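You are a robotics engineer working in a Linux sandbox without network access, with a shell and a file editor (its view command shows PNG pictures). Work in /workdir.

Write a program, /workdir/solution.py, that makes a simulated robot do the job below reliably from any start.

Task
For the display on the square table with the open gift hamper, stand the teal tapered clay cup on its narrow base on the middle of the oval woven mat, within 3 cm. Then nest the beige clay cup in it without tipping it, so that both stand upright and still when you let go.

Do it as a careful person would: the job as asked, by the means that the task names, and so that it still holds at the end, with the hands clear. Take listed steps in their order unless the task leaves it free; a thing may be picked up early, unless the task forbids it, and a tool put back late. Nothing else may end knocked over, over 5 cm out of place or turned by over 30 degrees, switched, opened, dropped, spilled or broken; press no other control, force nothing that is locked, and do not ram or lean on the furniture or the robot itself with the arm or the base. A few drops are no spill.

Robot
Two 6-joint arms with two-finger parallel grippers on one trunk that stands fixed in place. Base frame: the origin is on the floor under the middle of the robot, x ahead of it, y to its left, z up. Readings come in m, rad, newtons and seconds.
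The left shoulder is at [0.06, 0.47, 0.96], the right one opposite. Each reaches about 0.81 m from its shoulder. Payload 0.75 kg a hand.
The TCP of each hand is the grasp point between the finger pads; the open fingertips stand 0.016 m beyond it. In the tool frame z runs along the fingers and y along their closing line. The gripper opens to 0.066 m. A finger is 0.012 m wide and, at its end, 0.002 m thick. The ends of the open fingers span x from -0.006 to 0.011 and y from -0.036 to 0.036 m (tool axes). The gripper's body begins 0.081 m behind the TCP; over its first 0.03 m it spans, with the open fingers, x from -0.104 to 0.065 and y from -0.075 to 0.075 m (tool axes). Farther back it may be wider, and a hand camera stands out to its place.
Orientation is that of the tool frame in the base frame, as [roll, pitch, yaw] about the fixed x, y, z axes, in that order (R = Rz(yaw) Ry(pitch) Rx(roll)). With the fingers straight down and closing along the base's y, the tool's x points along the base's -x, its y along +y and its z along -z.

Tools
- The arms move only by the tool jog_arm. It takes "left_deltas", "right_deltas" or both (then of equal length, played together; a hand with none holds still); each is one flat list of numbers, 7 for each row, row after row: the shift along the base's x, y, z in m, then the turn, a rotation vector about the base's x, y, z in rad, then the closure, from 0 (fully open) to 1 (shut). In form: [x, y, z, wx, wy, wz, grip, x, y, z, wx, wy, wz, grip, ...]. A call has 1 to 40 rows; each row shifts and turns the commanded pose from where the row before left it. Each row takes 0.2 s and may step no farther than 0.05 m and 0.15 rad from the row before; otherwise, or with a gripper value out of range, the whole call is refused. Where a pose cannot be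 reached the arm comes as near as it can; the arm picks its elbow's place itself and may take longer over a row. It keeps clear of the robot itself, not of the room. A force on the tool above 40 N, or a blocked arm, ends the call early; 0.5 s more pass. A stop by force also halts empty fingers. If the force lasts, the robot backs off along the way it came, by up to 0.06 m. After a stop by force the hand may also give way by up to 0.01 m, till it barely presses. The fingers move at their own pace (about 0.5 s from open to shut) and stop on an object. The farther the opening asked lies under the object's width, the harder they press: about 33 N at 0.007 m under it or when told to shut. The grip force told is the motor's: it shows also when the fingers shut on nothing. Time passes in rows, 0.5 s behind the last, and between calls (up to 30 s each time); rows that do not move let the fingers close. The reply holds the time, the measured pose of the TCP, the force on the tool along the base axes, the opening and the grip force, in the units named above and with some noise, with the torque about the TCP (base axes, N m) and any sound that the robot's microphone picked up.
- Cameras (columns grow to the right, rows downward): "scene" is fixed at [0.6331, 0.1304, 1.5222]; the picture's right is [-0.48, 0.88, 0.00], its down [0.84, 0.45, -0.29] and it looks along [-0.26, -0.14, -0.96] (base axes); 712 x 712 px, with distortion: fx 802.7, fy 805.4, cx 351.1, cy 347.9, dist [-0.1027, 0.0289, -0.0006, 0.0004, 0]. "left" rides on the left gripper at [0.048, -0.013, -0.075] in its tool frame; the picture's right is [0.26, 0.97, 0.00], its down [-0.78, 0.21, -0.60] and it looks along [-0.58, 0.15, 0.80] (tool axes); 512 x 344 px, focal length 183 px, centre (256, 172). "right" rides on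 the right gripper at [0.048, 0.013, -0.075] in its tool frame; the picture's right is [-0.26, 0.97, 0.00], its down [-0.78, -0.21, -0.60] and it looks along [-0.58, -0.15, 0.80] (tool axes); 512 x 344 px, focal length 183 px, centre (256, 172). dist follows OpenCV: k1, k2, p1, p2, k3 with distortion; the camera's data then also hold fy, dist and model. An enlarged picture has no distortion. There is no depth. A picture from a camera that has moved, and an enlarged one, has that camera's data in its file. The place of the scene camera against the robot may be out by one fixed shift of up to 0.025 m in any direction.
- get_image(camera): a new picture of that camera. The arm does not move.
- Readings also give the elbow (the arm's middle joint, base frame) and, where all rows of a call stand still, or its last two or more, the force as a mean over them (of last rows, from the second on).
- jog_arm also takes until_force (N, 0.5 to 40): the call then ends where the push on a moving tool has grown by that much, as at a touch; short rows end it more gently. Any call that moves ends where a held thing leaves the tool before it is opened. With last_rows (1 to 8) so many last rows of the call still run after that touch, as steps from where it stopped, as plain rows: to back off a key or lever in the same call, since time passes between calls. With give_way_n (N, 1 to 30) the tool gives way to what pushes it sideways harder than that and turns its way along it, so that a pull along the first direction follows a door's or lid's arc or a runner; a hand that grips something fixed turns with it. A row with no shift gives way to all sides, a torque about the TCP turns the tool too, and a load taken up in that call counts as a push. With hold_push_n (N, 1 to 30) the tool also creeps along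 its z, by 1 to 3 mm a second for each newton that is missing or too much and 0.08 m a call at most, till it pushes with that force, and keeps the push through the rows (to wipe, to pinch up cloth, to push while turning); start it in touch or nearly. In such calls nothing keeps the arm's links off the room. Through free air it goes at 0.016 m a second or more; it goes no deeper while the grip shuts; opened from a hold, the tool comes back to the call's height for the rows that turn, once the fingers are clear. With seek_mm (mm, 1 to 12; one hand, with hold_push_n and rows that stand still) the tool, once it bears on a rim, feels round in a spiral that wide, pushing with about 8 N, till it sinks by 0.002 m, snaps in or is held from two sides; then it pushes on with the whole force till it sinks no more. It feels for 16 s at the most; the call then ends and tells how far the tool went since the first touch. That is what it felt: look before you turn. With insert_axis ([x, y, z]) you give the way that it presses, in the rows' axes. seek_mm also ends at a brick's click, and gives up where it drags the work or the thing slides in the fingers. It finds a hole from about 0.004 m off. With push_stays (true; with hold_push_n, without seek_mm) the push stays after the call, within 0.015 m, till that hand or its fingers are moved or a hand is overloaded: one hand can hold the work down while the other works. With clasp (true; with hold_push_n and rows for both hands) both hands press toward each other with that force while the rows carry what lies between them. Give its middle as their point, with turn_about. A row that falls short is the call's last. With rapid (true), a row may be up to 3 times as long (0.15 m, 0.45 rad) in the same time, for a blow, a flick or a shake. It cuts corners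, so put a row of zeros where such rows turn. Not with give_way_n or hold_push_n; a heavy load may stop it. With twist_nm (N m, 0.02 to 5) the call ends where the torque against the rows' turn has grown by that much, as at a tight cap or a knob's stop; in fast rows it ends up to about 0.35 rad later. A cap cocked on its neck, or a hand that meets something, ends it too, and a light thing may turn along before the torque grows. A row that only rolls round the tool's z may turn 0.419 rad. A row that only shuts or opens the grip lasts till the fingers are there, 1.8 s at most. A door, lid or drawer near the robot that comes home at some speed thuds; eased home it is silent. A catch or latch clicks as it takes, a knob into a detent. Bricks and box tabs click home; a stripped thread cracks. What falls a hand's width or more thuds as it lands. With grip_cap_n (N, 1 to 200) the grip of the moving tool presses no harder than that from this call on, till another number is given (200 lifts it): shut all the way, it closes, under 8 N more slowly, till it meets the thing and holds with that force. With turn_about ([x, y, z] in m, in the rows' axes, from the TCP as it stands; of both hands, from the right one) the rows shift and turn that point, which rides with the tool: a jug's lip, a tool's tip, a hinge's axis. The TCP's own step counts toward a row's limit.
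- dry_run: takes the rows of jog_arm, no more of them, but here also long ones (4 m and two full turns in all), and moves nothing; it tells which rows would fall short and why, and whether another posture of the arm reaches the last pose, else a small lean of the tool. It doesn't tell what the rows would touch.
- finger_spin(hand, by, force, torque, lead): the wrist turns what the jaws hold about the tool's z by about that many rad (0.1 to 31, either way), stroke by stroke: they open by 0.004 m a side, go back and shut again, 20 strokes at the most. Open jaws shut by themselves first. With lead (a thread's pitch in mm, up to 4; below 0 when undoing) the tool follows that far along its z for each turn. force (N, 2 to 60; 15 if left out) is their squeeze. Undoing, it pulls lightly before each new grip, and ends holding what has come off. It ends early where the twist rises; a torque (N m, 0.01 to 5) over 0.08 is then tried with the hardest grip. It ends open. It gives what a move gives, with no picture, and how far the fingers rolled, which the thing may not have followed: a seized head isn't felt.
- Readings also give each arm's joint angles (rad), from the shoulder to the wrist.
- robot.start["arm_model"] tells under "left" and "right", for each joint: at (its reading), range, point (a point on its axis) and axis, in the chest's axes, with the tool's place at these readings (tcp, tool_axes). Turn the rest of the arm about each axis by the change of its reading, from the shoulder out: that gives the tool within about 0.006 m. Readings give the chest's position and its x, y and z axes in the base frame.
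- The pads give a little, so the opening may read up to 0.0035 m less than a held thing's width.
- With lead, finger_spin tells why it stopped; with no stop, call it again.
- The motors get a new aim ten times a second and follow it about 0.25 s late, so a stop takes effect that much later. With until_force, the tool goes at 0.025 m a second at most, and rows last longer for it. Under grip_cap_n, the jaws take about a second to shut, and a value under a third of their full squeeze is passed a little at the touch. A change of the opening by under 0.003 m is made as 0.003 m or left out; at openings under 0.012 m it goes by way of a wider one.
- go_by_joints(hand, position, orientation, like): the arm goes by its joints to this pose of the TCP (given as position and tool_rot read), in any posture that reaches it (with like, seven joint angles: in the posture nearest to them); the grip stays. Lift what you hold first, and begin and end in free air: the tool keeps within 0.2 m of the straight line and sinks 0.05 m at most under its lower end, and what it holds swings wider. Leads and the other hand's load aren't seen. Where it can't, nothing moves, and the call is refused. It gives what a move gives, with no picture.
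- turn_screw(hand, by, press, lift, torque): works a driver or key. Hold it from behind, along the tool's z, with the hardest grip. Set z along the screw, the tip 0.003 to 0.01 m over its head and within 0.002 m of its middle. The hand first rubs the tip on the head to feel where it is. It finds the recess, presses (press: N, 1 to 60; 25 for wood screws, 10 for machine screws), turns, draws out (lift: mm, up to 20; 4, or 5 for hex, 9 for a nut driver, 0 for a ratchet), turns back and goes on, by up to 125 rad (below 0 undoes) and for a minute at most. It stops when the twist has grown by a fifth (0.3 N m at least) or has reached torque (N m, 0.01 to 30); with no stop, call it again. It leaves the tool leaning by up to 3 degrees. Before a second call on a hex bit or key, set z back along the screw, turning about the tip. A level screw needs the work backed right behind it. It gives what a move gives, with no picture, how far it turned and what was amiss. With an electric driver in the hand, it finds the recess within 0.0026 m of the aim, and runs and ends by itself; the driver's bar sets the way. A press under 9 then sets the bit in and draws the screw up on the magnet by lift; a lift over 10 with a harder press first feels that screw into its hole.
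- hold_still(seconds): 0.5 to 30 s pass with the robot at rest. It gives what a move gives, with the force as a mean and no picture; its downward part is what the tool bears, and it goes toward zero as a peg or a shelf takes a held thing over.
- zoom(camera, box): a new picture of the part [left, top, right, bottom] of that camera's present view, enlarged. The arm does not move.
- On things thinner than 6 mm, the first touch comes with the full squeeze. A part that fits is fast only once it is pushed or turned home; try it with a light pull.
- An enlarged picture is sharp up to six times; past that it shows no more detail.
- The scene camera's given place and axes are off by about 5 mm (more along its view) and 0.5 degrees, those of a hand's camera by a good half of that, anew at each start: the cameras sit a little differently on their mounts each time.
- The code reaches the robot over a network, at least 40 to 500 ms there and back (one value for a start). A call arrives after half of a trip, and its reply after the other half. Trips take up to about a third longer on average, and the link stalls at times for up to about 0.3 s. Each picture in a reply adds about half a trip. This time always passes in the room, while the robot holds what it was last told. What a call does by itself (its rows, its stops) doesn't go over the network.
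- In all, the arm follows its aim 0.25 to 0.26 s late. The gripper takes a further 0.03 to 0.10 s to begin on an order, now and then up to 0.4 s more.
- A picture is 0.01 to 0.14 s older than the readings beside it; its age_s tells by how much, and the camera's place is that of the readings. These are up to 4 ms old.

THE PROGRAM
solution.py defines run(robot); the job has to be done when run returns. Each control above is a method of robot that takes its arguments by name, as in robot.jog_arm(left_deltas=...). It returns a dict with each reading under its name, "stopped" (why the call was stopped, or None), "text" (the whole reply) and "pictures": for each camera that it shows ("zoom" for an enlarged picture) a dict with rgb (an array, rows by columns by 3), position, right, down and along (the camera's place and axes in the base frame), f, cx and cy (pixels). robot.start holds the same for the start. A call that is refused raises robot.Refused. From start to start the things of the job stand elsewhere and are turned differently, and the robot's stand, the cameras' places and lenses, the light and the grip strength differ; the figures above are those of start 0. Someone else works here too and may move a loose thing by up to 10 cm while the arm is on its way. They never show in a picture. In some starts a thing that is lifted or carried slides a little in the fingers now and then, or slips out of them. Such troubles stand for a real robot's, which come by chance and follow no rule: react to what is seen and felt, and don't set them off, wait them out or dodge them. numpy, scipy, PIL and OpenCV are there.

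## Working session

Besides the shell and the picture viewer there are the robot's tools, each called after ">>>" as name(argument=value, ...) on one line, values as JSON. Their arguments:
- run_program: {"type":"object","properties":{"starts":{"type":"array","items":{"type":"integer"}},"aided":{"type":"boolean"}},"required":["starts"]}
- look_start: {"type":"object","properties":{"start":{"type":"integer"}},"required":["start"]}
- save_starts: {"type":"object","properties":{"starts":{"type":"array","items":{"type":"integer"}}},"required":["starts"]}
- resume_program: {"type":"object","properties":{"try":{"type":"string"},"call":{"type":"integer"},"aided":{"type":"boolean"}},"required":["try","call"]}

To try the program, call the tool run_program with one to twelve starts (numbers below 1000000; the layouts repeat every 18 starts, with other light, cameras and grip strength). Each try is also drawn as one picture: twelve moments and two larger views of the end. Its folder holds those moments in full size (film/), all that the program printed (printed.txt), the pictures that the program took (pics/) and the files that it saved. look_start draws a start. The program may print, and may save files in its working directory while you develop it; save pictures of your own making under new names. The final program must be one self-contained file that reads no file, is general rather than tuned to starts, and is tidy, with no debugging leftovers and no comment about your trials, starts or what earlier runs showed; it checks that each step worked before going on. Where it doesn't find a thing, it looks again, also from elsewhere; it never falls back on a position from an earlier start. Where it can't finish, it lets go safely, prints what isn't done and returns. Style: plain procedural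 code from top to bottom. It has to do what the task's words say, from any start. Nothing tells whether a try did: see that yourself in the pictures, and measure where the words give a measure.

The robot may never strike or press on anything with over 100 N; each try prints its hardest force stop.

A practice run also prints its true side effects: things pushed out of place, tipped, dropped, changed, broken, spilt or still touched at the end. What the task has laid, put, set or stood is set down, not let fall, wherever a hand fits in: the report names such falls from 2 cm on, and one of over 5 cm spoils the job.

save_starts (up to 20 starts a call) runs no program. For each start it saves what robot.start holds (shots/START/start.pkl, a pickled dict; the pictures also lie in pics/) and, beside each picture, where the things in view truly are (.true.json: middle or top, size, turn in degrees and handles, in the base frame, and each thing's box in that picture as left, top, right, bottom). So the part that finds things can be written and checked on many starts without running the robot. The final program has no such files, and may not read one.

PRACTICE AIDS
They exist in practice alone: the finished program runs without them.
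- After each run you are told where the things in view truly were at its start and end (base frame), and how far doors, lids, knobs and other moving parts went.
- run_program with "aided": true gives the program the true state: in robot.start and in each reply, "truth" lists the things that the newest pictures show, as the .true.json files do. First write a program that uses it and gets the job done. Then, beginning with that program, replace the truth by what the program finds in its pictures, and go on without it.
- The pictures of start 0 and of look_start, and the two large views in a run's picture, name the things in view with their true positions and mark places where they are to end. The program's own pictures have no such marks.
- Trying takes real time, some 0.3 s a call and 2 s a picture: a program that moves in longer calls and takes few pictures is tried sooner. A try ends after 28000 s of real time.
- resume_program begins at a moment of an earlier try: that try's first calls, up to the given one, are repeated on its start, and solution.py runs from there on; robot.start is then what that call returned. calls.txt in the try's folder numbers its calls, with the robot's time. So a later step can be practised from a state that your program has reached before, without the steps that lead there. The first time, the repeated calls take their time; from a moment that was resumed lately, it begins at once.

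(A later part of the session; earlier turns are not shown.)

```bash
cd /workdir && ls && wc -l src/*.py && cat dev/build.sh && cat src/a_head.py src/b_see.py
```

```text
__pycache__
dev
pics
runs
shots
solution.py
src
src_013
src_014
src_018
src_019
src_020
start0
view
  155 src/a_head.py
  423 src/b_see.py
  200 src/c_plan.py
   89 src/d_move.py
  480 src/e_job.py
 1347 total
#!/bin/bash
cd /workdir; cat src/[a-y]_*.py > dev/sol.py
if [ "$1" = final ]; then cp dev/sol.py solution.py; elif [ -n "$1" ]; then cat dev/sol.py $1 > solution.py; fi
"""Stand the teal clay cup on the middle of the woven mat, then nest the beige cup in it."""
import cv2
import numpy as np
from scipy.ndimage import map_coordinates
from scipy.spatial.transform import Rotation

HANDS = ("left", "right")
UP = np.array([0.0, 0.0, 1.0])

# Sizes of the furniture and the things, in m.
TABLE_TOP = 0.62
TABLE_REACH = 0.42  # no part of the table lies farther from the hamper
MAT_HALF = (0.154, 0.088)
MAT_THICK = 0.006
CUP_HEIGHT = 0.081
RIM_RADIUS = 0.0387
WALL_RADIUS = 0.034
WALL_LEAN = np.radians(5)
WALL_THICK = (0.0012, 0.0092)  # the least and the most that the fingers read on one wall
CUP_MOUTH = (0.0365, 0.0)  # each ring: radius, height from the top
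CUP_LIP = (RIM_RADIUS, -0.0012)
CUP_WALL = ((0.0206, -0.081), (0.0328, -0.0415), (0.0365, -0.008))
CUP_FLOOR = (0.0185, -0.077)
SEAT_RISE = 0.035  # of one rim over the other, fully nested
LEDGE_RISE = 0.044  # where the cups, not being quite round, catch on each other
CAUGHT_RISE = (SEAT_RISE + LEDGE_RISE) / 2
CUP_SIDES = 10  # so many times in a full turn does one cup fit the other
HOLDER_RADIUS = 0.045
STICK_HEIGHT = 0.168
STICK_SWAY = 0.022
CARTON_HALF = (0.0275, 0.013, 0.1175)
HAMPER_HALF = (0.145, 0.1, 0.0525)

# Upright bodies to keep clear of: x and y on their thing, half sizes, rounding, height over the table.
COLUMNS = {
    "hamper": ((0, 0, 0.145, 0.1, 0, 0.105), (0, 0, 0.135, 0.09, 0, 0.15),
               (0, 0.0325, 0.135, 0.0675, 0, 0.21), (0, 0.0925, 0.148, 0.0425, 0, 0.285)),
    "carton": ((0, 0, *CARTON_HALF[:2], 0, 2 * CARTON_HALF[2]),),
    "holder": ((0, 0, 0, 0, HOLDER_RADIUS, 0.036), (0, 0, 0, 0, STICK_SWAY, STICK_HEIGHT)),
}
ROBOT_PLATE = (0, 0, 0, 0.17, 0.6, 0, 0.83)  # x, y, turn, half sizes, rounding, top

# The hand as balls in the tool's axes: x, y, z, radius. A finger's y counts from its pad.
FINGER_BALLS = ((0.002, 0.002, 0.011, 0.007), (0.002, 0.007, -0.01, 0.012),
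                (0.002, 0.013, -0.03, 0.015), (0.001, 0.017, -0.055, 0.019))
BODY_BALLS = ([(x, y, -0.085, 0.018) for x in (-0.015, 0.007) for y in np.linspace(-0.06, 0.06, 6)]
              + [(x, 0, -0.107, 0.031) for x in (-0.088, -0.07)]
              + [(0.052, y, -0.08, 0.017) for y in (-0.012, 0.012)]
              + [(0, 0, z, 0.042) for z in (-0.12, -0.16, -0.2)])
FOREARM_RADIUS = 0.045
FULL_OPENING = 0.066

# Choices for the motions, in m and rad.
OPENING = 0.044
LOOSE = 0.03
GRIP_DEPTH = 0.012  # of the grasp point under the rim
LEAST_DEPTH = -0.005  # at which the fingertips still hold enough of the wall to raise a cup
TIP_ROOM = 0.028  # of wall under the grasp point that the fingertips need
HOVER = 0.09
LIFT = 0.028
BESIDE = 0.105  # from one cup's axis to the other's, to pass clear of it
OVER_RIM = 0.106  # of the beige rim over the teal one, to pass clear of it
TURNING_RISE = 0.064
ENTRY_RISE = 0.047
RELEASE_RISE = 0.037
MOST_LEAN = np.radians(4.5)
TOUCH = 5.0  # N
FRICTION = 6.0  # N, the least that the joints are taken to show on the way down
BARRED = 1000  # the cost of a motion that is not to be made
TRAVEL_HEIGHT = 1.15  # of the wrist
PARK = (1.31, 0.28, 1.2)  # the arm's inward turn, the wrist's distance from the shoulder and its bend
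LOOKOUTS = ((0.95, 0.42, 1.4), (0.65, 0.51, 1.75))

# How far a hand may be from where it is taken to be, in rad and m: at first, and after a long way.
FIRST_DOUBT = (0.06, 0.025)
TRAVEL_DOUBT = (0.04, 0.013)

# How far a cup may be from a guess: along x, y and z in m, in tilt about x and y in rad.
DOUBTS = {
    "mapping": (0.015, 0.015, 0.035, 0.04, 0.04),
    "standing": (0.015, 0.015, 0.009, 0.08, 0.08),
    "near": (0.006, 0.006, 0.005, 0.02, 0.02),
    "released": (0.006, 0.006, 0.009, 0.06, 0.06),
    "under": (0.009, 0.009, 0.004, 0.012, 0.012),
    "nested": (0.02, 0.02, 0.012, 0.1, 0.1),
    "held": (0.004, 0.002, 0.008, 0.035, 0.06),  # y is the closing line
    "slid": (0.01, 0.005, 0.014, 0.1, 0.25),
}

# A finger's sections in the tool's axes: z, span in x, span outward from the pad.
FINGER_SECTIONS = ((0.017, (-0.006, 0.011), (-0.001, 0.004)), (-0.03, (-0.012, 0.016), (-0.001, 0.027)),
                   (-0.06, (-0.016, 0.019), (-0.001, 0.035)))

# Middle and spread of each colour in log(red / green) and log(green / blue).
COLOURS = {
    "teal": ((-0.70, 0.02), (0.42, 0.22)),
    "beige": ((0.22, 0.40), (0.12, 0.16)),
    "white": ((0.03, 0.13), (0.11, 0.11)),
    "green": ((-0.18, 0.39), (0.20, 0.24)),
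    "red": ((0.82, 0.52), (0.20, 0.22)),
    "woven": ((0.46, 0.52), (0.20, 0.24)),
}
ROBOT_GREY = (0.08, 0.08)
THING_COLOURS = {"hamper": "red", "mat": "woven", "carton": "green", "holder": "white", "teal": "teal", "beige": "beige"}


# ---------------------------------------------------------------- geometry

def unit(v):
    return v / np.maximum(np.linalg.norm(v, axis=-1, keepdims=True), 1e-9)


def turned(vector):
    """Rotation matrices of rotation vectors."""
    vector = np.asarray(vector, float)
    return Rotation.from_rotvec(vector.reshape(-1, 3)).as_matrix().reshape(vector.shape + (3,))


def turn_between(a, b):
    """Rotation vector that takes the axes a to the axes b."""
    return Rotation.from_matrix(b @ a.T).as_rotvec()


def righting(axis):
    """Rotation vector that makes a nearly upright axis vertical."""
    across = np.cross(axis, UP)
    return unit(across) * np.arctan2(np.linalg.norm(across), axis[2])


def ring(radius, height, count):
    angle = np.linspace(0, 2 * np.pi, count, endpoint=False)
    return np.c_[radius * np.cos(angle), radius * np.sin(angle), np.full(count, height)]


def lattice(*axes):
    return np.stack(np.meshgrid(*axes, indexing="ij"), -1).reshape(-1, len(axes))


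def level_distance(a, b):
    return np.linalg.norm((a - b)[..., :2], axis=-1)


def climb(score, start, spread, rounds=10, count=160):
    """Best parameters near start, by cross-entropy search; score takes many rows at once."""
    rng = np.random.default_rng(0)
    mean, cover = np.zeros(len(start)), np.eye(len(start))
    for _ in range(rounds):
        tries = rng.multivariate_normal(mean, cover, count)
        best = tries[np.argsort(-score(start + tries * spread))[:count // 8]]
        cover = 0.35 * cover + 0.65 * (best - mean).T @ (best - mean) / len(best)
        mean = best.mean(0)
    found = start + mean * spread
    return found, score(found[None])[0]


# ---------------------------------------------------------------- pictures

def project(view, points):
    rel = points - view["position"]
    depth = np.maximum(rel @ view["along"], 1e-3)
    x, y = rel @ view["right"] / depth, rel @ view["down"] / depth
    if view.get("dist") is not None:
        k1, k2, p1, p2, k3 = view["dist"]
        r = x * x + y * y
        gain = 1 + r * (k1 + r * (k2 + r * k3))
        x, y = (x * gain + 2 * p1 * x * y + p2 * (r + 2 * x * x),
                y * gain + 2 * p2 * x * y + p1 * (r + 2 * y * y))
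    pixels = np.stack([view["cx"] + view["f"] * x, view["cy"] + view.get("fy", view["f"]) * y], -1)
    return np.clip(pixels - 0.5, -9000, 9000)


def rays(view, pixels):
    lens = np.array([[view["f"], 0, view["cx"]], [0, view.get("fy", view["f"]), view["cy"]], [0, 0, 1.0]])
    flat = cv2.undistortPoints(np.array(pixels, float).reshape(-1, 1, 2) + 0.5, lens, view.get("dist"))[:, 0]
    return flat[:, :1] * view["right"] + flat[:, 1:] * view["down"] + view["along"]


def on_plane(view, pixels, height):
    """Points at a height that the pixels look at."""
    ways = rays(view, pixels)
    return view["position"] + ways * (height - view["position"][2]) / np.minimum(ways[:, 2:], -1e-3)


def sample(field, pixels):
    return map_coordinates(field, [pixels[..., 1], pixels[..., 0]], order=1)


def blurred(field, sigma):
    return cv2.GaussianBlur(field.astype(np.float32), (0, 0), sigma)


def hide(view, points):
    """Leave out the part of a picture that the convex body of these points covers."""
    hull = cv2.convexHull(project(view, points).round().astype(np.int32))
    cv2.fillConvexPoly(view["free"], hull, 0.0)
    cv2.polylines(view["free"], [hull], True, 0.0, 5)


def colour_cast(ratios):
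    """How far the commonest nearly grey colour, which in the scene picture is the robot's own, is off."""
    counts, steps, _ = np.histogram2d(*(ratios - ROBOT_GREY).reshape(-1, 2).T, np.arange(-0.305, 0.31, 0.01))
    return steps[list(np.unravel_index(np.argmax(blurred(counts, 3)), counts.shape))] + 0.005


def prepare(picture):
    """A picture with its colour ratios, its edges at two scales and a mask of what may be used."""
    view = dict(picture)
    rgb = np.asarray(picture["rgb"], np.float32)
    soft = blurred(rgb, 1.0) + 4
    ratios = np.log(soft[..., :2] / soft[..., 1:])
    view["cast"] = colour_cast(ratios) if view.get("camera") == "scene" else view.get("cast", 0.0)
    view["ratios"] = (ratios - view["cast"]).astype(np.float32)
    view["bright"] = soft.mean(2)
    view["free"] = np.ones(rgb.shape[:2], np.float32)
    view["edges"] = []
    for sigma in (2.0, 0.9):
        lifted = blurred(np.sqrt(rgb / 255), sigma)
        gx, gy = np.gradient(lifted, axis=1), np.gradient(lifted, axis=0)
        size = np.sqrt((gx * gx + gy * gy).sum(2)) + 1e-6
        scale = size * (np.sqrt(blurred(size * size, 3 * sigma)) + 0.012 / sigma)
        view["edges"].append(((gy * gy - gx * gx).sum(2) / scale, -2 * (gx * gy).sum(2) / scale))
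    return view


def likeness(view, colour, slack=1):
    """Per pixel, from 0 to 1, how well it matches a colour."""
    middle, spread = COLOURS[colour]
    off = (((view["ratios"] - middle) / spread / slack) ** 2).sum(2)
    return view["free"] / (1 + off ** 3)


def own_colours(view, inside, outside):
    """Per pixel, from -1 to 1, whether its colour is commoner at the inside points than at the outside ones."""
    shades = (20 + 25 * view["ratios"]).clip(0, 63).astype(int) @ [64, 1]
    shares = [np.bincount(map_coordinates(shades, project(view, points).T[::-1], order=0), minlength=64 * 64) / len(points)
              for points in (inside, outside)]
    inner, outer = (blurred(share.reshape(64, 64), 1).ravel() for share in shares)
    return ((inner - outer) / (inner + outer + 1e-4))[shades] * view["free"]


def edge_match(view, scale, starts, ends):
    """How strongly the picture shows an edge along each short line in space."""
    a, b = project(view, starts), project(view, ends)
    middle, (dx, dy) = (a + b) / 2, np.moveaxis(unit(b - a), -1, 0)
    even, odd = view["edges"][scale]
    match = sample(even, middle) * (dx * dx - dy * dy) + sample(odd, middle) * 2 * dx * dy
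    return match * sample(view["free"], middle)


# ---------------------------------------------------------------- cups in pictures
# A cup is a dict: "rim" is the middle of its top, "axis" points from its base to there,
# and "shown" is how far down its wall can be seen.

def upright(rim, shown=CUP_HEIGHT):
    return {"rim": np.array(rim, float), "axis": UP, "shown": shown}


def cup_points(cup, local):
    return cup["rim"] + local @ turned(righting(cup["axis"]))


def cup_body(cup, count=24):
    return cup_points(cup, np.vstack([ring(*section, count) for section in CUP_WALL + (CUP_LIP, CUP_MOUTH)]))


def cup_lines(view, cup):
    """The lines of a cup that a camera sees, from the middle of its rim: starts, ends and weights."""
    eye = (view["position"] - cup["rim"]) @ turned(righting(cup["axis"])).T

    def through(points, radius, height):
        crossing = points + (eye - points) * (height - points[:, 2:]) / (eye[2] - points[:, 2:])
        return np.linalg.norm(crossing[:, :2], axis=1) < radius

    mouth, lip, floor = ring(*CUP_MOUTH, 56), ring(*CUP_LIP, 56), ring(*CUP_FLOOR, 24)
    parts = [(loop[seen], np.roll(loop, -1, 0)[seen], weight) for loop, seen, weight in (
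        (mouth, np.ones(56, bool), 1.0), (lip, ~through(lip, CUP_MOUTH[0] + 0.0005, 0), 1.0),
        (floor, through(floor, CUP_MOUTH[0] - 0.002, 0), 0.5))]
    body = np.vstack([ring(*section, 36) for section in CUP_WALL])
    hull = body[cv2.convexHull(project(view, cup_points(cup, body)).astype(np.float32), returnPoints=False)[:, 0]]
    for a, b in zip(hull, np.roll(hull, -1, 0)):
        steps = np.linspace(a, b, 2 + int(np.linalg.norm(b - a) / 0.005))
        middles = (steps[1:] + steps[:-1]) / 2
        seen = ~through(middles, RIM_RADIUS + 0.001, CUP_LIP[1]) & (middles[:, 2] > -cup["shown"] - 0.001)
        parts.append((steps[:-1][seen], steps[1:][seen], 1.0))
    starts, ends = (cup_points(cup, np.vstack([part[k] for part in parts])) - cup["rim"] for k in (0, 1))
    weights = np.concatenate([np.full(len(a), weight) for a, _, weight in parts])
    return starts, ends, weights / weights.sum()


def fit_cup(view, tint, guess, doubt, heading, start):
    """Fit a cup's lines to a picture, from a start for its rim.

    doubt tells how far off the guess may be: along axes turned by the heading, and in tilt about the level two.
    """
    axes = turned(heading * UP).T
    found = np.r_[axes @ (start - guess["rim"]), 0, 0]

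    def posed(x):
        return dict(guess, rim=guess["rim"] + x[:3] @ axes, axis=turned(x[3:] @ axes[:2]) @ guess["axis"])

    for scale, spread in ((0, [0.004, 0.004, 0.005, 0.07, 0.07]), (1, [0.001, 0.001, 0.002, 0.03, 0.03])):
        starts, ends, weights = cup_lines(view, posed(found))

        def score(x):
            turn = turned((found[3:] - x[:, 3:]) @ axes[:2])
            a, b = (guess["rim"] + x[:, None, :3] @ axes + points @ turn for points in (starts, ends))
            stray = (x / doubt) ** 2
            return edge_match(view, scale, a, b) @ weights - 0.008 * (stray + stray ** 2).sum(1)

        found, value = climb(score, found, np.minimum(doubt, spread), rounds=12, count=200)
    cup = dict(posed(found), value=value)
    mouth, lip, inside = (cup_points(cup, ring(*section, 56)) for section in (CUP_MOUTH, CUP_LIP, (0.034, 0)))
    cup["seen"] = sample(view["free"], project(view, mouth)).mean()
    edges = np.maximum(*[edge_match(view, 1, loop, np.roll(loop, -1, 0)) for loop in (mouth, lip)])
    cup["sharp"] = edges.mean() / max(cup["seen"], 0.01)
    spots = project(view, np.vstack([(mouth + lip) / 2, inside]))
    cup["tint"] = sample(tint, spots).sum() / max(sample(view["free"], spots).sum(), 1)
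    return cup


def convincing(cup):
    return cup["seen"] > 0.25 and cup["sharp"] > 0.7 and cup["tint"] > 0.15


def round_places(view, tint, radius, places, count):
    """Those of the places, a few apart, that look most like the middle of a tinted, level circle."""
    edge = ring(radius, 0, 28)
    inside = np.vstack([ring(radius * 0.93, 0, 14), ring(radius * 0.75, 0, 10)])
    colour = sample(tint, project(view, places[:, None] + inside)).mean(1)
    keep = np.argsort(-colour)[:6000]
    places = places[keep]
    match = edge_match(view, 0, places[:, None] + edge, places[:, None] + np.roll(edge, -1, 0)).mean(1)
    value = np.maximum(match, 0) * (0.15 + colour[keep])
    best = []
    for _ in range(count):
        k = np.argmax(value)
        best.append((places[k], value[k]))
        value = np.where(np.linalg.norm(places - places[k], axis=1) < 0.009, -1, value)
    return best


def spot_cup(view, colour, guess, state, heading=0.0):
    """Search a picture for a cup near a guess. None where it isn't there."""
    tint, doubt = likeness(view, colour), np.array(DOUBTS[state])
    steps = lattice(*[np.linspace(-1.5 * d, 1.5 * d, 1 + 2 * int(1.5 * d / step)) for d, step in zip(doubt, (0.002, 0.002, 0.005))])
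    places = round_places(view, tint, RIM_RADIUS - 0.001, guess["rim"] + steps @ turned(heading * UP).T, 3)
    fits = [fit_cup(view, tint, guess, doubt, heading, start) for start in [guess["rim"]] + [place for place, _ in places]]
    return max(filter(convincing, fits), key=lambda cup: cup["value"], default=None)


def nest_rise(view, inner):
    """How far the inner cup's rim stands over the teal lip round it, seen from the side. None where that lip doesn't show."""
    eye = view["position"] - inner["rim"]
    angles = np.arctan2(eye[1], eye[0]) + np.linspace(-1.3, 1.3, 41)
    arc = np.c_[np.cos(angles), np.sin(angles), np.zeros(len(angles))]
    rises = np.arange(0.026, 0.066, 0.0005)
    mouth = inner["rim"] - rises[:, None, None] * inner["axis"] + CUP_MOUTH[0] * arc
    teal = np.clip((0.1 - view["ratios"][..., 0]) / 0.4, 0, 1) * view["free"]
    under, over = (sample(teal, project(view, mouth + height * UP)).mean(1) for height in (-0.0015, 0.0015))
    return rises[np.argmax(under - over)] if np.max(under - over) > 0.13 else None


# ---------------------------------------------------------------- the display in the scene picture
# The other things are [x, y, turn] on the table.

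def placed(pose, points):
    pose = np.asarray(pose)
    foot = np.stack([pose[..., 0], pose[..., 1], np.full(pose.shape[:-1], TABLE_TOP)], -1)
    return foot[..., None, :] + points @ np.swapaxes(turned(pose[..., 2:] * UP), -1, -2)


def table_places(view, height, step, hamper=None):
    """Places at a height all over a picture or, given the hamper, on the table round it."""
    rows, columns = view["free"].shape
    corners = on_plane(view, lattice([0, columns], [0, rows]), height)
    low, high = np.maximum(corners.min(0), -1.0), np.minimum(corners.max(0), 1.0)
    places = lattice(np.arange(low[0], high[0], step), np.arange(low[1], high[1], step), [height])
    return places if hamper is None else places[level_distance(places, hamper) < TABLE_REACH]


def fit_thing(view, field, groups, places, turns, outline=None):
    """Pose at which weighted groups of points gather most of a field and an outline lies on edges."""
    if not len(places):
        return None, 0.0
    points = np.vstack([group for group, _ in groups])
    weights = np.concatenate([np.full(len(group), weight / len(group)) for group, weight in groups])
    pixel = (view["position"][2] - TABLE_TOP) / view["f"]
    coarse, fine = blurred(field, 0.005 / pixel), blurred(field, 0.002 / pixel)
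    poses = np.vstack([np.c_[places[:, :2], np.full(len(places), turn)] for turn in turns])

    def score(x, source, scale):
        value = sample(source, project(view, placed(x, points))) @ weights
        if outline is None:
            return value
        line = placed(x, outline)
        return value + 0.5 * edge_match(view, scale, line[:, :-1], line[:, 1:]).mean(1)

    value = np.concatenate([score(part, coarse, 0) for part in np.array_split(poses, 1 + len(poses) // 1000)])
    fits = []
    for _ in range(6):
        k = np.argmax(value)
        pose, _ = climb(lambda x: score(x, coarse, 0), poses[k], np.array([0.008, 0.008, 0.12]), 5, 100)
        fits.append(climb(lambda x: score(x, fine, 1), pose, np.array([0.002, 0.002, 0.02]), 5, 100))
        value[(level_distance(poses, poses[k]) < 0.025) & (np.cos(poses[:, 2] - poses[k, 2]) > 0.9)] = -9
    return max(fits, key=lambda fit: fit[1])


def frame_line(half_x, half_y, height, count):
    """Points along a level rectangle, from its back left corner by way of the front."""
    corners = np.array([[-1, 1, 1], [-1, -1, 1], [1, -1, 1], [1, 1, 1], [-1, 1, 1]]) * [half_x, half_y, height]
    return np.vstack([np.linspace(a, b, count, endpoint=False) for a, b in zip(corners, corners[1:])] + [corners[:1]])


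def hamper_lid():
    lid = lattice(np.linspace(-0.13, 0.13, 6), [0.0], np.linspace(0.13, 0.28, 4))
    lid[:, 1] = 0.05 + 0.23 * lid[:, 2]
    return lid


def find_hamper(view, _):
    """The red box by its rim, its opening and the lid that leans at its back, away from the robot."""
    red = likeness(view, "red")
    solid = cv2.morphologyEx((red > 0.5).astype(np.uint8), cv2.MORPH_OPEN, np.ones((5, 5)))
    count, _, stats, middles = cv2.connectedComponentsWithStats(solid)
    if count < 2:
        return None
    x, y, z = HAMPER_HALF
    near = on_plane(view, middles[1 + np.argmax(stats[1:, cv2.CC_STAT_AREA])], TABLE_TOP + 3 * z)[0]
    places = table_places(view, TABLE_TOP, 0.012)
    rim = frame_line(x - 0.003, y - 0.003, 2 * z, 12)[4:33]
    opening = lattice(np.linspace(-0.11, 0.11, 6), [-0.082, -0.07, -0.04], [2 * z])
    before = lattice(np.linspace(-0.11, 0.11, 6), [-y - 0.015, -y - 0.04], [0.0])
    pose, value = fit_thing(view, cv2.dilate(red, np.ones((3, 3))),
                            ((rim, 1.0), (opening, -0.8), (before, -0.8), (hamper_lid(), 0.4)),
                            places[level_distance(places, near) < 0.2],
                            np.arctan2(-near[0], near[1]) + np.linspace(-1, 1, 21), rim)
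    return pose if value > 0.6 else None


def find_mat(view, hamper):
    """The oval of weave: roughly by its pattern, then closely by the colours that this picture gives it."""
    oval = ring(1, 1, 40) * [*MAT_HALF, MAT_THICK]
    margin = 0.004 * unit(oval / np.square([*MAT_HALF, np.inf]))
    inside, outside = (np.vstack([oval * [size, size, 1] for size in np.linspace(*span, 20)]) for span in ((0.3, 0.9), (1.1, 1.5)))
    shade = np.log(view["bright"])
    weave = np.clip(blurred(np.abs(shade - blurred(shade, 2.5)), 2) / 0.03 - 0.5, 0, 1)
    field = cv2.morphologyEx(weave, cv2.MORPH_OPEN, np.ones((15, 15))) * likeness(view, "woven", 2) - 0.2
    places, turns = table_places(view, TABLE_TOP, 0.012, hamper), np.arange(0, np.pi, np.pi / 16)
    pose, value = fit_thing(view, field, ((inside[::9], 1), (outside[::9], -1)),
                            places[sample(blurred(field, 25), project(view, places)) > 0], turns)
    if value < 0.4:
        return None
    for _ in range(2):
        field = own_colours(view, placed(pose, inside), placed(pose, outside))
        pose, value = fit_thing(view, field, ((inside[::19], 0.3), (oval - margin, 0.35), (oval + margin, -0.35)),
                                pose + lattice(*[np.linspace(-0.05, 0.05, 13)] * 2, [0]), turns)
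    return pose if value > 0.42 else None


def find_carton(view, hamper):
    """The tall green incense box that stands on the table."""
    green = likeness(view, "green")
    x, y, z = CARTON_HALF
    top, body = (lattice(np.linspace(-x, x, 4) * 0.8, [-0.6 * y, 0.6 * y], heights)
                 for heights in ([2 * z], np.linspace(0.01, 1.7 * z, 6)))
    places = table_places(view, TABLE_TOP + 2 * z, 0.005, hamper)
    pose, value = fit_thing(view, green, ((top, 0.6), (body, 0.4)), places[sample(green, project(view, places)) > 0.5],
                            np.arange(0, np.pi, np.pi / 10), frame_line(x, y, 2 * z, 5))
    return pose if value > 0.8 else None


def find_holder(view, hamper):
    """The white dish that holds the incense stick."""
    tint = likeness(view, "white") * np.clip(view["bright"] / 60 - 1, 0, 1)
    (place, value), = round_places(view, tint, HOLDER_RADIUS, table_places(view, TABLE_TOP + 0.015, 0.003, hamper), 1)
    return np.r_[place[:2], 0.0] if value > 0.3 else None


def hide_hamper(view, hamper):
    x, y, z = HAMPER_HALF
    hide(view, placed(hamper, np.vstack([lattice([-x, x], [-y, y], [0, 2 * z]), hamper_lid()])))


# ---------------------------------------------------------------- where a hand truly is
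# The readings are off by some degrees and up to a few cm from the scene camera's map. The straight
# lines of the room give the hand camera's turn, and the outlines of the mapped things its place.

def hide_fingers(view, position, axes, opening):
    for side in (-1, 1):
        corners = np.vstack([lattice(x, side * (opening / 2 + np.array(y)), [z]) for z, x, y in FINGER_SECTIONS])
        hide(view, position + corners @ axes.T)
    view["free"][-36:] = 0
    view["free"][[0, -1]] = view["free"][:, [0, -1]] = 0


def straight_lines(view):
    """Of each straight edge: the normal of its plane through the camera, its way in that plane, its length."""
    grey = (16 * np.sqrt(np.asarray(view["rgb"], np.float32)).mean(2)).clip(0, 255).astype(np.uint8)
    found = cv2.createLineSegmentDetector().detect(grey)[0]
    ends = np.zeros((0, 2, 2)) if found is None else found.reshape(-1, 2, 2)
    length = np.linalg.norm(ends[:, 1] - ends[:, 0], axis=1)
    keep = (length > 12) & (sample(view["free"], np.linspace(ends[:, 0], ends[:, 1], 5)).mean(0) > 0.7)
    first, last = (rays(view, np.vstack([ends[keep, k], [0, 0]]))[:-1] for k in (0, 1))
    normal = unit(np.cross(first, last))
    return normal, np.cross(normal, unit(first + last)), length[keep]


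def line_support(lines, directions, width):
    """How much of the straight edges runs along one of some directions in space."""
    normal, way, length = lines
    off = np.arctan2(abs(directions @ normal.T), abs(directions @ way.T)).min(-2)
    return (np.sqrt(length) / (1 + (off / (width * (0.004 + 0.35 / length))) ** 2) ** 2).sum(-1)


def find_room_turn(view, mat):
    """The direction of the table's edges and the walls, which the mat lies along."""
    turns = mat[2] + np.arange(-0.15, 0.15, 0.003)
    sides = np.swapaxes(turned(turns[:, None] * UP), 1, 2)[:, :2]
    return turns[np.argmax(line_support(straight_lines(view), sides, 2.0) * (1 - 20 * (turns - mat[2]) ** 2))]


def find_turn_error(lines, directions, doubt):
    """The rotation vector that puts a camera right, by the straight lines that run in known directions."""
    def score(x, width):
        return line_support(lines, directions @ turned(x), width) - 3 * ((x / doubt) ** 2).sum(1)

    tries = lattice(*[np.linspace(-2 * doubt, 2 * doubt, 17)] * 3)
    value = np.concatenate([score(part, 1.5) for part in np.array_split(tries, 8)])
    return climb(lambda x: score(x, 1.0), tries[np.argmax(value)], np.full(3, 0.01), 8, 80)


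def box_lines(view, pose, half):
    """Points along those edges of a box on the table that face a camera."""
    eye = (view["position"] - placed(pose, UP[None] * half[2])[0]) @ turned(pose[2] * UP)
    lines = []
    for axis in range(3):
        for signs in lattice([-1, 1], [-1, 1]):
            corner = np.insert(signs, axis, 0) * half
            if np.any(np.delete(eye / np.where(corner, corner, 1), axis) > 1):
                reach = np.eye(3)[axis] * half[axis]
                line = np.linspace(corner - reach, corner + reach, 2 + int(2 * half[axis] / 0.012))
                lines.append(placed(pose, line + UP * half[2]))
    return lines


def outlines(view, things, cups):
    """For each mapped thing: the picture where it has that thing's colour, and short lines along the thing, from the camera."""
    lines = {name: [cup_points(cup, ring(RIM_RADIUS, 0, 24))[np.r_[:24, 0]]] for name, cup in cups.items()}
    for name, loop in (("holder", ring(HOLDER_RADIUS, 0.015, 24)), ("mat", ring(1, 1, 56) * [*MAT_HALF, MAT_THICK])):
        if name in things:
            lines[name] = [placed(things[name], np.vstack([loop, loop[:1]]))]
    for name, half in (("hamper", HAMPER_HALF), ("carton", CARTON_HALF)):
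        if name in things:
            lines[name] = box_lines(view, things[name], np.array(half))
    parts = []
    for name, group in lines.items():
        starts, ends = (np.vstack([line[part] for line in group]) - view["position"] for part in (np.s_[:-1], np.s_[1:]))
        ahead = starts @ view["along"] > 0.04
        tint = blurred(cv2.dilate(likeness(view, THING_COLOURS[name]), np.ones((7, 7))), 2)
        parts.append((dict(view, position=np.zeros(3), free=view["free"] * np.clip(0.1 + 1.5 * tint, 0, 1)),
                      starts[ahead], ends[ahead]))
    return parts


def find_place_error(lines, directions, parts, turn, doubt):
    """The rotation vector and the shift that put a camera right, by the straight lines and the outlines together."""
    def score(turns, shifts):
        axes = turned(turns)
        match = sum(edge_match(view, 0, (starts - shifts[:, None]) @ axes, (ends - shifts[:, None]) @ axes).sum(1)
                    for view, starts, ends in parts)
        stray = ((turns / doubt[:3]) ** 2).sum(1) + ((shifts / doubt[3:]) ** 2).sum(1)
        return match + 0.5 * line_support(lines, directions @ axes, 1.0) - 2 * stray

    tries = lattice(*[np.arange(-2 * d, 2 * d + 1e-6, step) for d, step in zip(doubt[3:], (0.004, 0.004, 0.006))])
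    value = np.concatenate([score(turn[None], part) for part in np.array_split(tries, 1 + len(tries) // 500)])
    found, _ = climb(lambda x: score(x[:, :3], x[:, 3:]), np.r_[turn, tries[np.argmax(value)]],
                     np.minimum(doubt, np.repeat([0.015, 0.004], 3)), 12, 160)
    return found[:3], found[3:]
```

```bash
cd /workdir && cat src/c_plan.py src/d_move.py
```

```text
# ---------------------------------------------------------------- reach and room
# A stance is where the wrist is (heading and distance from the shoulder, height) and its three joint angles.

def read_pose(reading, hand):
    return np.array(reading[hand + "_position"]), Rotation.from_euler("xyz", reading[hand + "_tool_rot"]).as_matrix()


def describe_arm(start, hand):
    """An arm's sizes and its camera's mount; shift and skew take its readings to the map."""
    model = start["arm_model"][hand]
    shoulder, elbow, wrist = np.array(model["point"])[[1, 3, 5]]
    upper, fore, palm = np.linalg.norm([elbow - shoulder, wrist - elbow, model["tcp"] - wrist], axis=1)
    position, axes = read_pose(start, hand)
    camera = start["pictures"][hand]
    mount = np.array([camera["position"] - position, camera["right"], camera["down"], camera["along"]]) @ axes
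    return {"shoulder": shoulder + start["chest position"], "upper": upper, "fore": fore, "palm": palm,
            "mount": mount, "shift": np.zeros(3), "skew": np.eye(3), "closure": 0.0, "doubt": FIRST_DOUBT, "failed": []}


def forearm(arm, stance):
    """The wrist's place, the forearm's axes (z along it) and the upper arm's rise."""
    heading, out, height = stance[..., 0], stance[..., 1], stance[..., 2] - arm["shoulder"][2]
    span, slope = np.hypot(out, height), np.arctan2(height, out)
    rise, drop = (np.arccos(np.clip((a * a + span * span - b * b) / (2 * a * span), -1, 1))
                  for a, b in ((arm["upper"], arm["fore"]), (arm["fore"], arm["upper"])))
    axes = turned(heading[..., None] * UP) @ turned((np.pi / 2 + drop - slope)[..., None] * [0, 1, 0])
    reach = np.stack([out * np.cos(heading), out * np.sin(heading), height], -1)
    return arm["shoulder"] + arm["shift"] + reach, axes, slope + rise


def stance_of(arm, position, axes):
    axes = arm["skew"].T @ axes
    wrist = position - arm["shift"] - arm["palm"] * axes[..., 2]
    x, y, _ = np.moveaxis(wrist - arm["shoulder"], -1, 0)
    place = np.stack([np.arctan2(y, x), np.hypot(x, y), wrist[..., 2]], -1)
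    m = np.swapaxes(forearm(arm, place)[1], -1, -2) @ axes
    return np.concatenate([place, np.stack([np.arctan2(m[..., 1, 2], m[..., 0, 2]), np.arccos(m[..., 2, 2].clip(-1, 1)),
                                            np.arctan2(m[..., 2, 1], -m[..., 2, 0])], -1)], -1)


def pose_of(arm, stance):
    wrist, axes, _ = forearm(arm, stance)
    axes = axes @ turned(stance[..., 3:4] * UP) @ turned(stance[..., 4:5] * [0, 1, 0]) @ turned(stance[..., 5:] * UP)
    return wrist + arm["palm"] * axes[..., 2], arm["skew"] @ axes


def overhead(arm, position, axes):
    """The pose at travel height from which the hand comes down to a pose."""
    stance = stance_of(arm, position, axes)
    stance[..., 1], stance[..., 2] = stance[..., 1].clip(0.28, 0.52), TRAVEL_HEIGHT
    return forearm(arm, stance)[0] + arm["palm"] * axes[..., 2] @ arm["skew"]


def ease(arm, position, axes):
    """How far poses are, in rad, from the joints' limits, a stretched arm and a straight wrist."""
    stance = stance_of(arm, position, axes)
    _, out, height, roll, pitch, spin = np.moveaxis(stance, -1, 0)
    slack = arm["upper"] + arm["fore"] - np.hypot(out, height - arm["shoulder"][2])
    return np.min([forearm(arm, stance)[2] - 0.16, 5 * (slack - 0.012), 4 * (out - 0.14), 2.9 - abs(roll),
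                   2.9 - abs(spin), pitch - 0.25, 2.15 - pitch], 0)


def obstacles(job, without):
    """Columns round all that stands on the table, but for cups at the given places, and round the robot's plate."""
    columns = [ROBOT_PLATE]
    for name, parts in COLUMNS.items():
        if name in job["things"]:
            pose = job["things"][name]
            for x, y, *sizes, top in parts:
                columns.append((*placed(pose, np.array([[x, y, 0]]))[0, :2], pose[2], *sizes, TABLE_TOP + top))
    for cup in job["cups"].values():
        if level_distance(cup["rim"], np.array(without)).min() > 0.03:
            columns.append((*cup["rim"][:2], 0, 0, 0, RIM_RADIUS, cup["rim"][2]))
    return np.array(columns)


def room(columns, middles, radii):
    """The least gap between a group of balls and the columns."""
    x, y, turn, half_x, half_y, rounding, top = columns.T
    dx, dy = middles[..., :1] - x, middles[..., 1:2] - y
    along = abs(dx * np.cos(turn) + dy * np.sin(turn)) - half_x
    across = abs(dy * np.cos(turn) - dx * np.sin(turn)) - half_y
    beside = np.hypot(along.clip(0), across.clip(0)) + np.maximum(along, across).clip(max=0) - rounding
    over = middles[..., 2:] - top
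    gap = np.hypot(beside.clip(0), over.clip(0)) + np.maximum(beside, over).clip(max=0)
    return (gap.min(-1) - radii).min(-1)


def hand_room(columns, arm, position, axes, opening):
    fingers = np.array(FINGER_BALLS) + [0, opening / 2, 0, 0]
    balls = np.vstack([fingers, fingers * [1, -1, 1, 1], BODY_BALLS])
    middles = position[..., None, :] + balls[:, :3] @ np.swapaxes(axes, -1, -2)
    wrist, along, _ = forearm(arm, stance_of(arm, position, axes))
    sleeve = wrist[..., None, :] - np.linspace(0.05, 0.25, 5)[:, None] * along[..., None, :, 2]
    return np.minimum(room(columns, middles, balls[:, 3]), room(columns, sleeve, FOREARM_RADIUS))


def cup_room(columns, rim):
    """The gap beside and under an upright cup."""
    return room(columns, rim[..., None, :] + cup_body(upright(np.zeros(3)), 16), 0.0)


def strain(gap, leeway):
    """A cost that rises as room and reach run out; it holds BARRED where the motion is not to be made."""
    return (3 * (1 - gap / 0.035).clip(0) ** 2 + 8 * (1 - gap / 0.015).clip(0) ** 2 + 3 * (1 - leeway / 0.3).clip(0) ** 2
            + BARRED * ((gap < 0.003) | (leeway < 0)))


# ---------------------------------------------------------------- plans
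# A cup is wider than the gripper, so it is taken by its wall. A grip is the side of the hand that
# the cup is on, the hand's tilt about its closing line, and its heading.

def pinch(rim, side, tilt, heading):
    side, tilt, heading = (np.asarray(value, float)[..., None] for value in (side, tilt, heading))
    level = turned(heading * UP)
    axes = level @ turned(side * [WALL_LEAN, 0, 0]) @ turned((np.pi - tilt) * [0, 1, 0])
    return rim - side * WALL_RADIUS * level[..., 1] - GRIP_DEPTH * UP, axes


def pinch_on(cup, grip):
    """The pose of a grip on a cup as it leans, shallower where little of its wall shows."""
    position, axes = pinch(max(GRIP_DEPTH + TIP_ROOM - cup["shown"], 0) * UP, *grip)
    return cup_points(cup, position), turned(-righting(cup["axis"])) @ axes


def visit_cost(columns, arm, position, axes):
    """Cost of coming down to poses from travel height with open fingers."""
    hover = position + HOVER * UP
    line = np.concatenate([np.linspace(position, hover, 4), np.linspace(hover, overhead(arm, hover, axes), 6)[1:]])
    axes = np.broadcast_to(axes, line.shape + (3,))
    return strain(hand_room(columns, arm, line, axes, OPENING).min(0), ease(arm, line, axes).min(0))


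def carry_way(start, end, lift, gain, bow):
    """Places of a cup's rim: lifted, carried to beside the end with a gain in height and a bow, raised, taken over the end."""
    first, last = start + lift * UP, end + max(start[2] + lift + gain - end[2], 0) * UP
    beside = last + turned(bow * UP) @ unit((start - end) * [1, 1, 0]) * min(level_distance(start, end), BESIDE)
    return np.vstack([np.linspace(first, np.r_[beside[:2], first[2] + gain], 5), np.linspace(beside, last, 4)])


def carry_ways(columns, start, end, least):
    """Ways at some heights over the least lift and their costs, cheapest first. It is safest to carry a cup low."""
    ways = []
    for lift, gain in ((0, 0), (0, 0.02), (0, 0.045), (0.035, 0.045), (0.08, 0), (0.15, 0)):
        bowed = [(carry_way(start, end, least + lift, gain, bow), 22 * np.sqrt(lift + gain / 2) + 10 * lift + abs(bow))
                 for bow in (0, -0.15, 0.15, -0.3, 0.3)]
        costs = [(way, cost + 6 * (1 - cup_room(columns, way[1:-1]).min() / 0.02).clip(0) ** 2) for way, cost in bowed]
        ways += sorted(costs, key=lambda way: way[1])[:3]
    return sorted(ways, key=lambda way: way[1])


def steer(columns, arm, way, grips, take, leave):
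    """The cheapest grip and turning of the hand along a way, by dynamic programming.

    Grips, and the costs of taking and leaving the cup with them, come in rows that go once round the headings.
    """
    positions, axes = pinch(way[:, None, None], *np.moveaxis(grips, -1, 0))
    costs = strain(hand_room(columns, arm, positions, axes, 0.0), ease(arm, positions, axes)) / 3
    joints = stance_of(arm, positions, axes)[..., 3:]
    steps, total, chosen = np.arange(-3, 4), take + costs[0], []
    for n in range(1, len(way)):
        jumps = [abs(joints[n] - np.roll(joints[n - 1], step, 1)).max(-1) > 0.6 for step in steps]
        options = np.array([np.roll(total, step, 1) + 0.04 * step ** 2 for step in steps]) + BARRED * np.array(jumps)
        chosen.append(steps[options.argmin(0)])
        total = options.min(0) + costs[n]
    row, *path = np.unravel_index(np.argmin(total + leave), total.shape)
    for step in chosen[::-1]:
        path.insert(0, (path[0] - step[row, path[0]]) % total.shape[1])
    return {"cost": np.min(total + leave), "grip": tuple(grips[row, path[0]]), "axes": axes[row, path]}


def plan_move(job, colour, end, over):
    """The cheapest way to take a cup, carry its rim to some way over the end and set it down there.

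    A grip near to how a hand now is comes cheaper, one near to a failed one dearer.
    """
    start = job["cups"][colour]["rim"]
    leaves_nest = start[2] > TABLE_TOP + CUP_HEIGHT + 0.025 and level_distance(start, end) > 0.02
    ways = carry_ways(obstacles(job, [start, end]), start, end + over * UP, LIFT + leaves_nest * (CUP_HEIGHT - SEAT_RISE))
    grips = lattice([-1, 1], np.radians(np.arange(-21, 45, 7)), np.radians(np.arange(-180, 180, 6))).reshape(-1, 60, 3)
    side, tilt, heading = np.moveaxis(grips, -1, 0)
    grip_axes = pinch(start, side, tilt, heading)[1]
    best, limit = None, BARRED / 10
    for hand, arm in job["arms"].items():
        take, leave = (visit_cost(obstacles(job, [start, rim]), arm, *pinch(rim, side, tilt, heading)) for rim in (start, end))
        take += 4 * (tilt - 0.2) ** 2 + 0.15 * (side * arm["mount"][0, 1] > 0)
        if job["working"]:
            change = np.linalg.norm(grip_axes - hand_pose(job, hand)[1], axis=(2, 3))
            take += 0.2 * (change + (change > 0.2)) if hand == job["working"] else 1.0
        for axes in arm["failed"]:
            take += 0.6 * (np.linalg.norm(grip_axes - axes, axis=(2, 3)) < 0.5)
        for way, way_cost in ways:
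            rows = take.min(1) + leave.min(1) + way_cost < limit
            if rows.any():
                plan = steer(obstacles(job, [start]), arm, way, grips[rows], take[rows] + way_cost, leave[rows])
                if plan["cost"] < limit:
                    best, limit = dict(plan, hand=hand, way=way), plan["cost"]
    return best


# ---------------------------------------------------------------- motions

def hand_pose(job, hand):
    position, axes = read_pose(job["reading"], hand)
    return position + job["arms"][hand]["shift"], job["arms"][hand]["skew"] @ axes


def jog(job, hand, poses, pace):
    """Lead the hand through poses, from where it is read to be. False where it was stopped."""
    position, axes = hand_pose(job, hand)
    rows = []
    for goal, goal_axes in poses:
        shift, turn = goal - position, turn_between(axes, goal_axes)
        count = 1 + int(max(np.linalg.norm(shift) / pace, np.linalg.norm(turn) / min(5 * pace, 0.14)))
        rows += [[*shift / count, *turn / count, job["arms"][hand]["closure"]]] * count
        position, axes = goal, goal_axes
    for k in range(0, len(rows), 40):
        job["reading"] = job["robot"].jog_arm(**{hand + "_deltas": np.ravel(rows[k:k + 40]).tolist()})
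        if job["reading"]["stopped"]:
            return False
    return True


def settle(job, hand, position, axes, near=0.002, pace=0.012, push=18):
    """Go straight to a pose, then make up for what the soft joints fall short by.

    A hand that ends a little low is left so, as it would first take up slack and then jump up.
    It goes no lower once it meets the given push.
    """
    for _ in range(4):
        now, now_axes = hand_pose(job, hand)
        miss = position - now
        miss[2] *= not 0 < miss[2] < 0.007
        if np.linalg.norm(miss) + 0.05 * np.linalg.norm(turn_between(now_axes, axes)) < near:
            break
        blocked = miss[2] < 0 and job["reading"][hand + "_contact_force"][2] > push
        if blocked or not jog(job, hand, [(now + miss, axes)], pace):
            return False
    return np.linalg.norm(hand_pose(job, hand)[0] - position) < 0.02


def creep(job, hand, position, axes):
    """Rise or sink to a pose in short steps, so that the joints' slack can't throw the hand aside. False where it is blocked."""
    way = np.sign(position[2] - hand_pose(job, hand)[0][2])
    for _ in range(25):
        height = hand_pose(job, hand)[0][2]
        rest = way * (position[2] - height)
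        if rest < 0.001:
            return True
        blocked = not -4 * FRICTION < job["reading"][hand + "_contact_force"][2] < TOUCH + FRICTION
        if blocked or not jog(job, hand, [(np.r_[position[:2], height + way * min(rest, 0.004)], axes)], 0.012):
            break
    return False


def sink_to_touch(job, hand, step, push):
    """Go straight down in steps with shut fingers, till the push on the hand has grown by so much."""
    job["reading"] = job["robot"].jog_arm(**{hand + "_deltas": [0, 0, -step, 0, 0, 0, 1] * 36}, until_force=push)


def set_fingers(job, hand, opening):
    job["arms"][hand]["closure"] = 1 - opening / FULL_OPENING
    job["reading"] = job["robot"].jog_arm(**{hand + "_deltas": [0, 0, 0, 0, 0, 0, job["arms"][hand]["closure"]] * 2})


def travel(job, hand, position, axes):
    """Rise to travel height, swing over with the wrist bent, and come down to a pose."""
    arm = job["arms"][hand]
    here, here_axes = hand_pose(job, hand)
    clear = here + UP * np.clip(TABLE_TOP + CUP_HEIGHT + HOVER - here[2], 0, HOVER)
    stances = [stance_of(arm, overhead(arm, p, a), a) for p, a in ((clear, here_axes), (position, axes))]
    steps = 2 + int(np.max(abs(stances[1] - stances[0]) / [0.085, 0.04, 0.04, 0.12, 0.12, 0.12]))
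    swing = list(zip(*pose_of(arm, np.linspace(*stances, steps))))
    return jog(job, hand, [(clear, here_axes)] + swing + [(position, axes)], 0.04)


def high_pose(arm, inward, out, bend):
    return pose_of(arm, np.array([-np.sign(arm["shoulder"][1]) * inward, out, TRAVEL_HEIGHT + 0.03, 0, bend, 0]))


def park(job, hand):
    """Fold an arm in front of the chest, out of the scene camera's view of the table."""
    position, axes = high_pose(job["arms"][hand], *PARK)
    for _ in range(3):
        if np.linalg.norm(hand_pose(job, hand)[0] - position) < 0.04 or travel(job, hand, position, axes):
            return True
    return False
```

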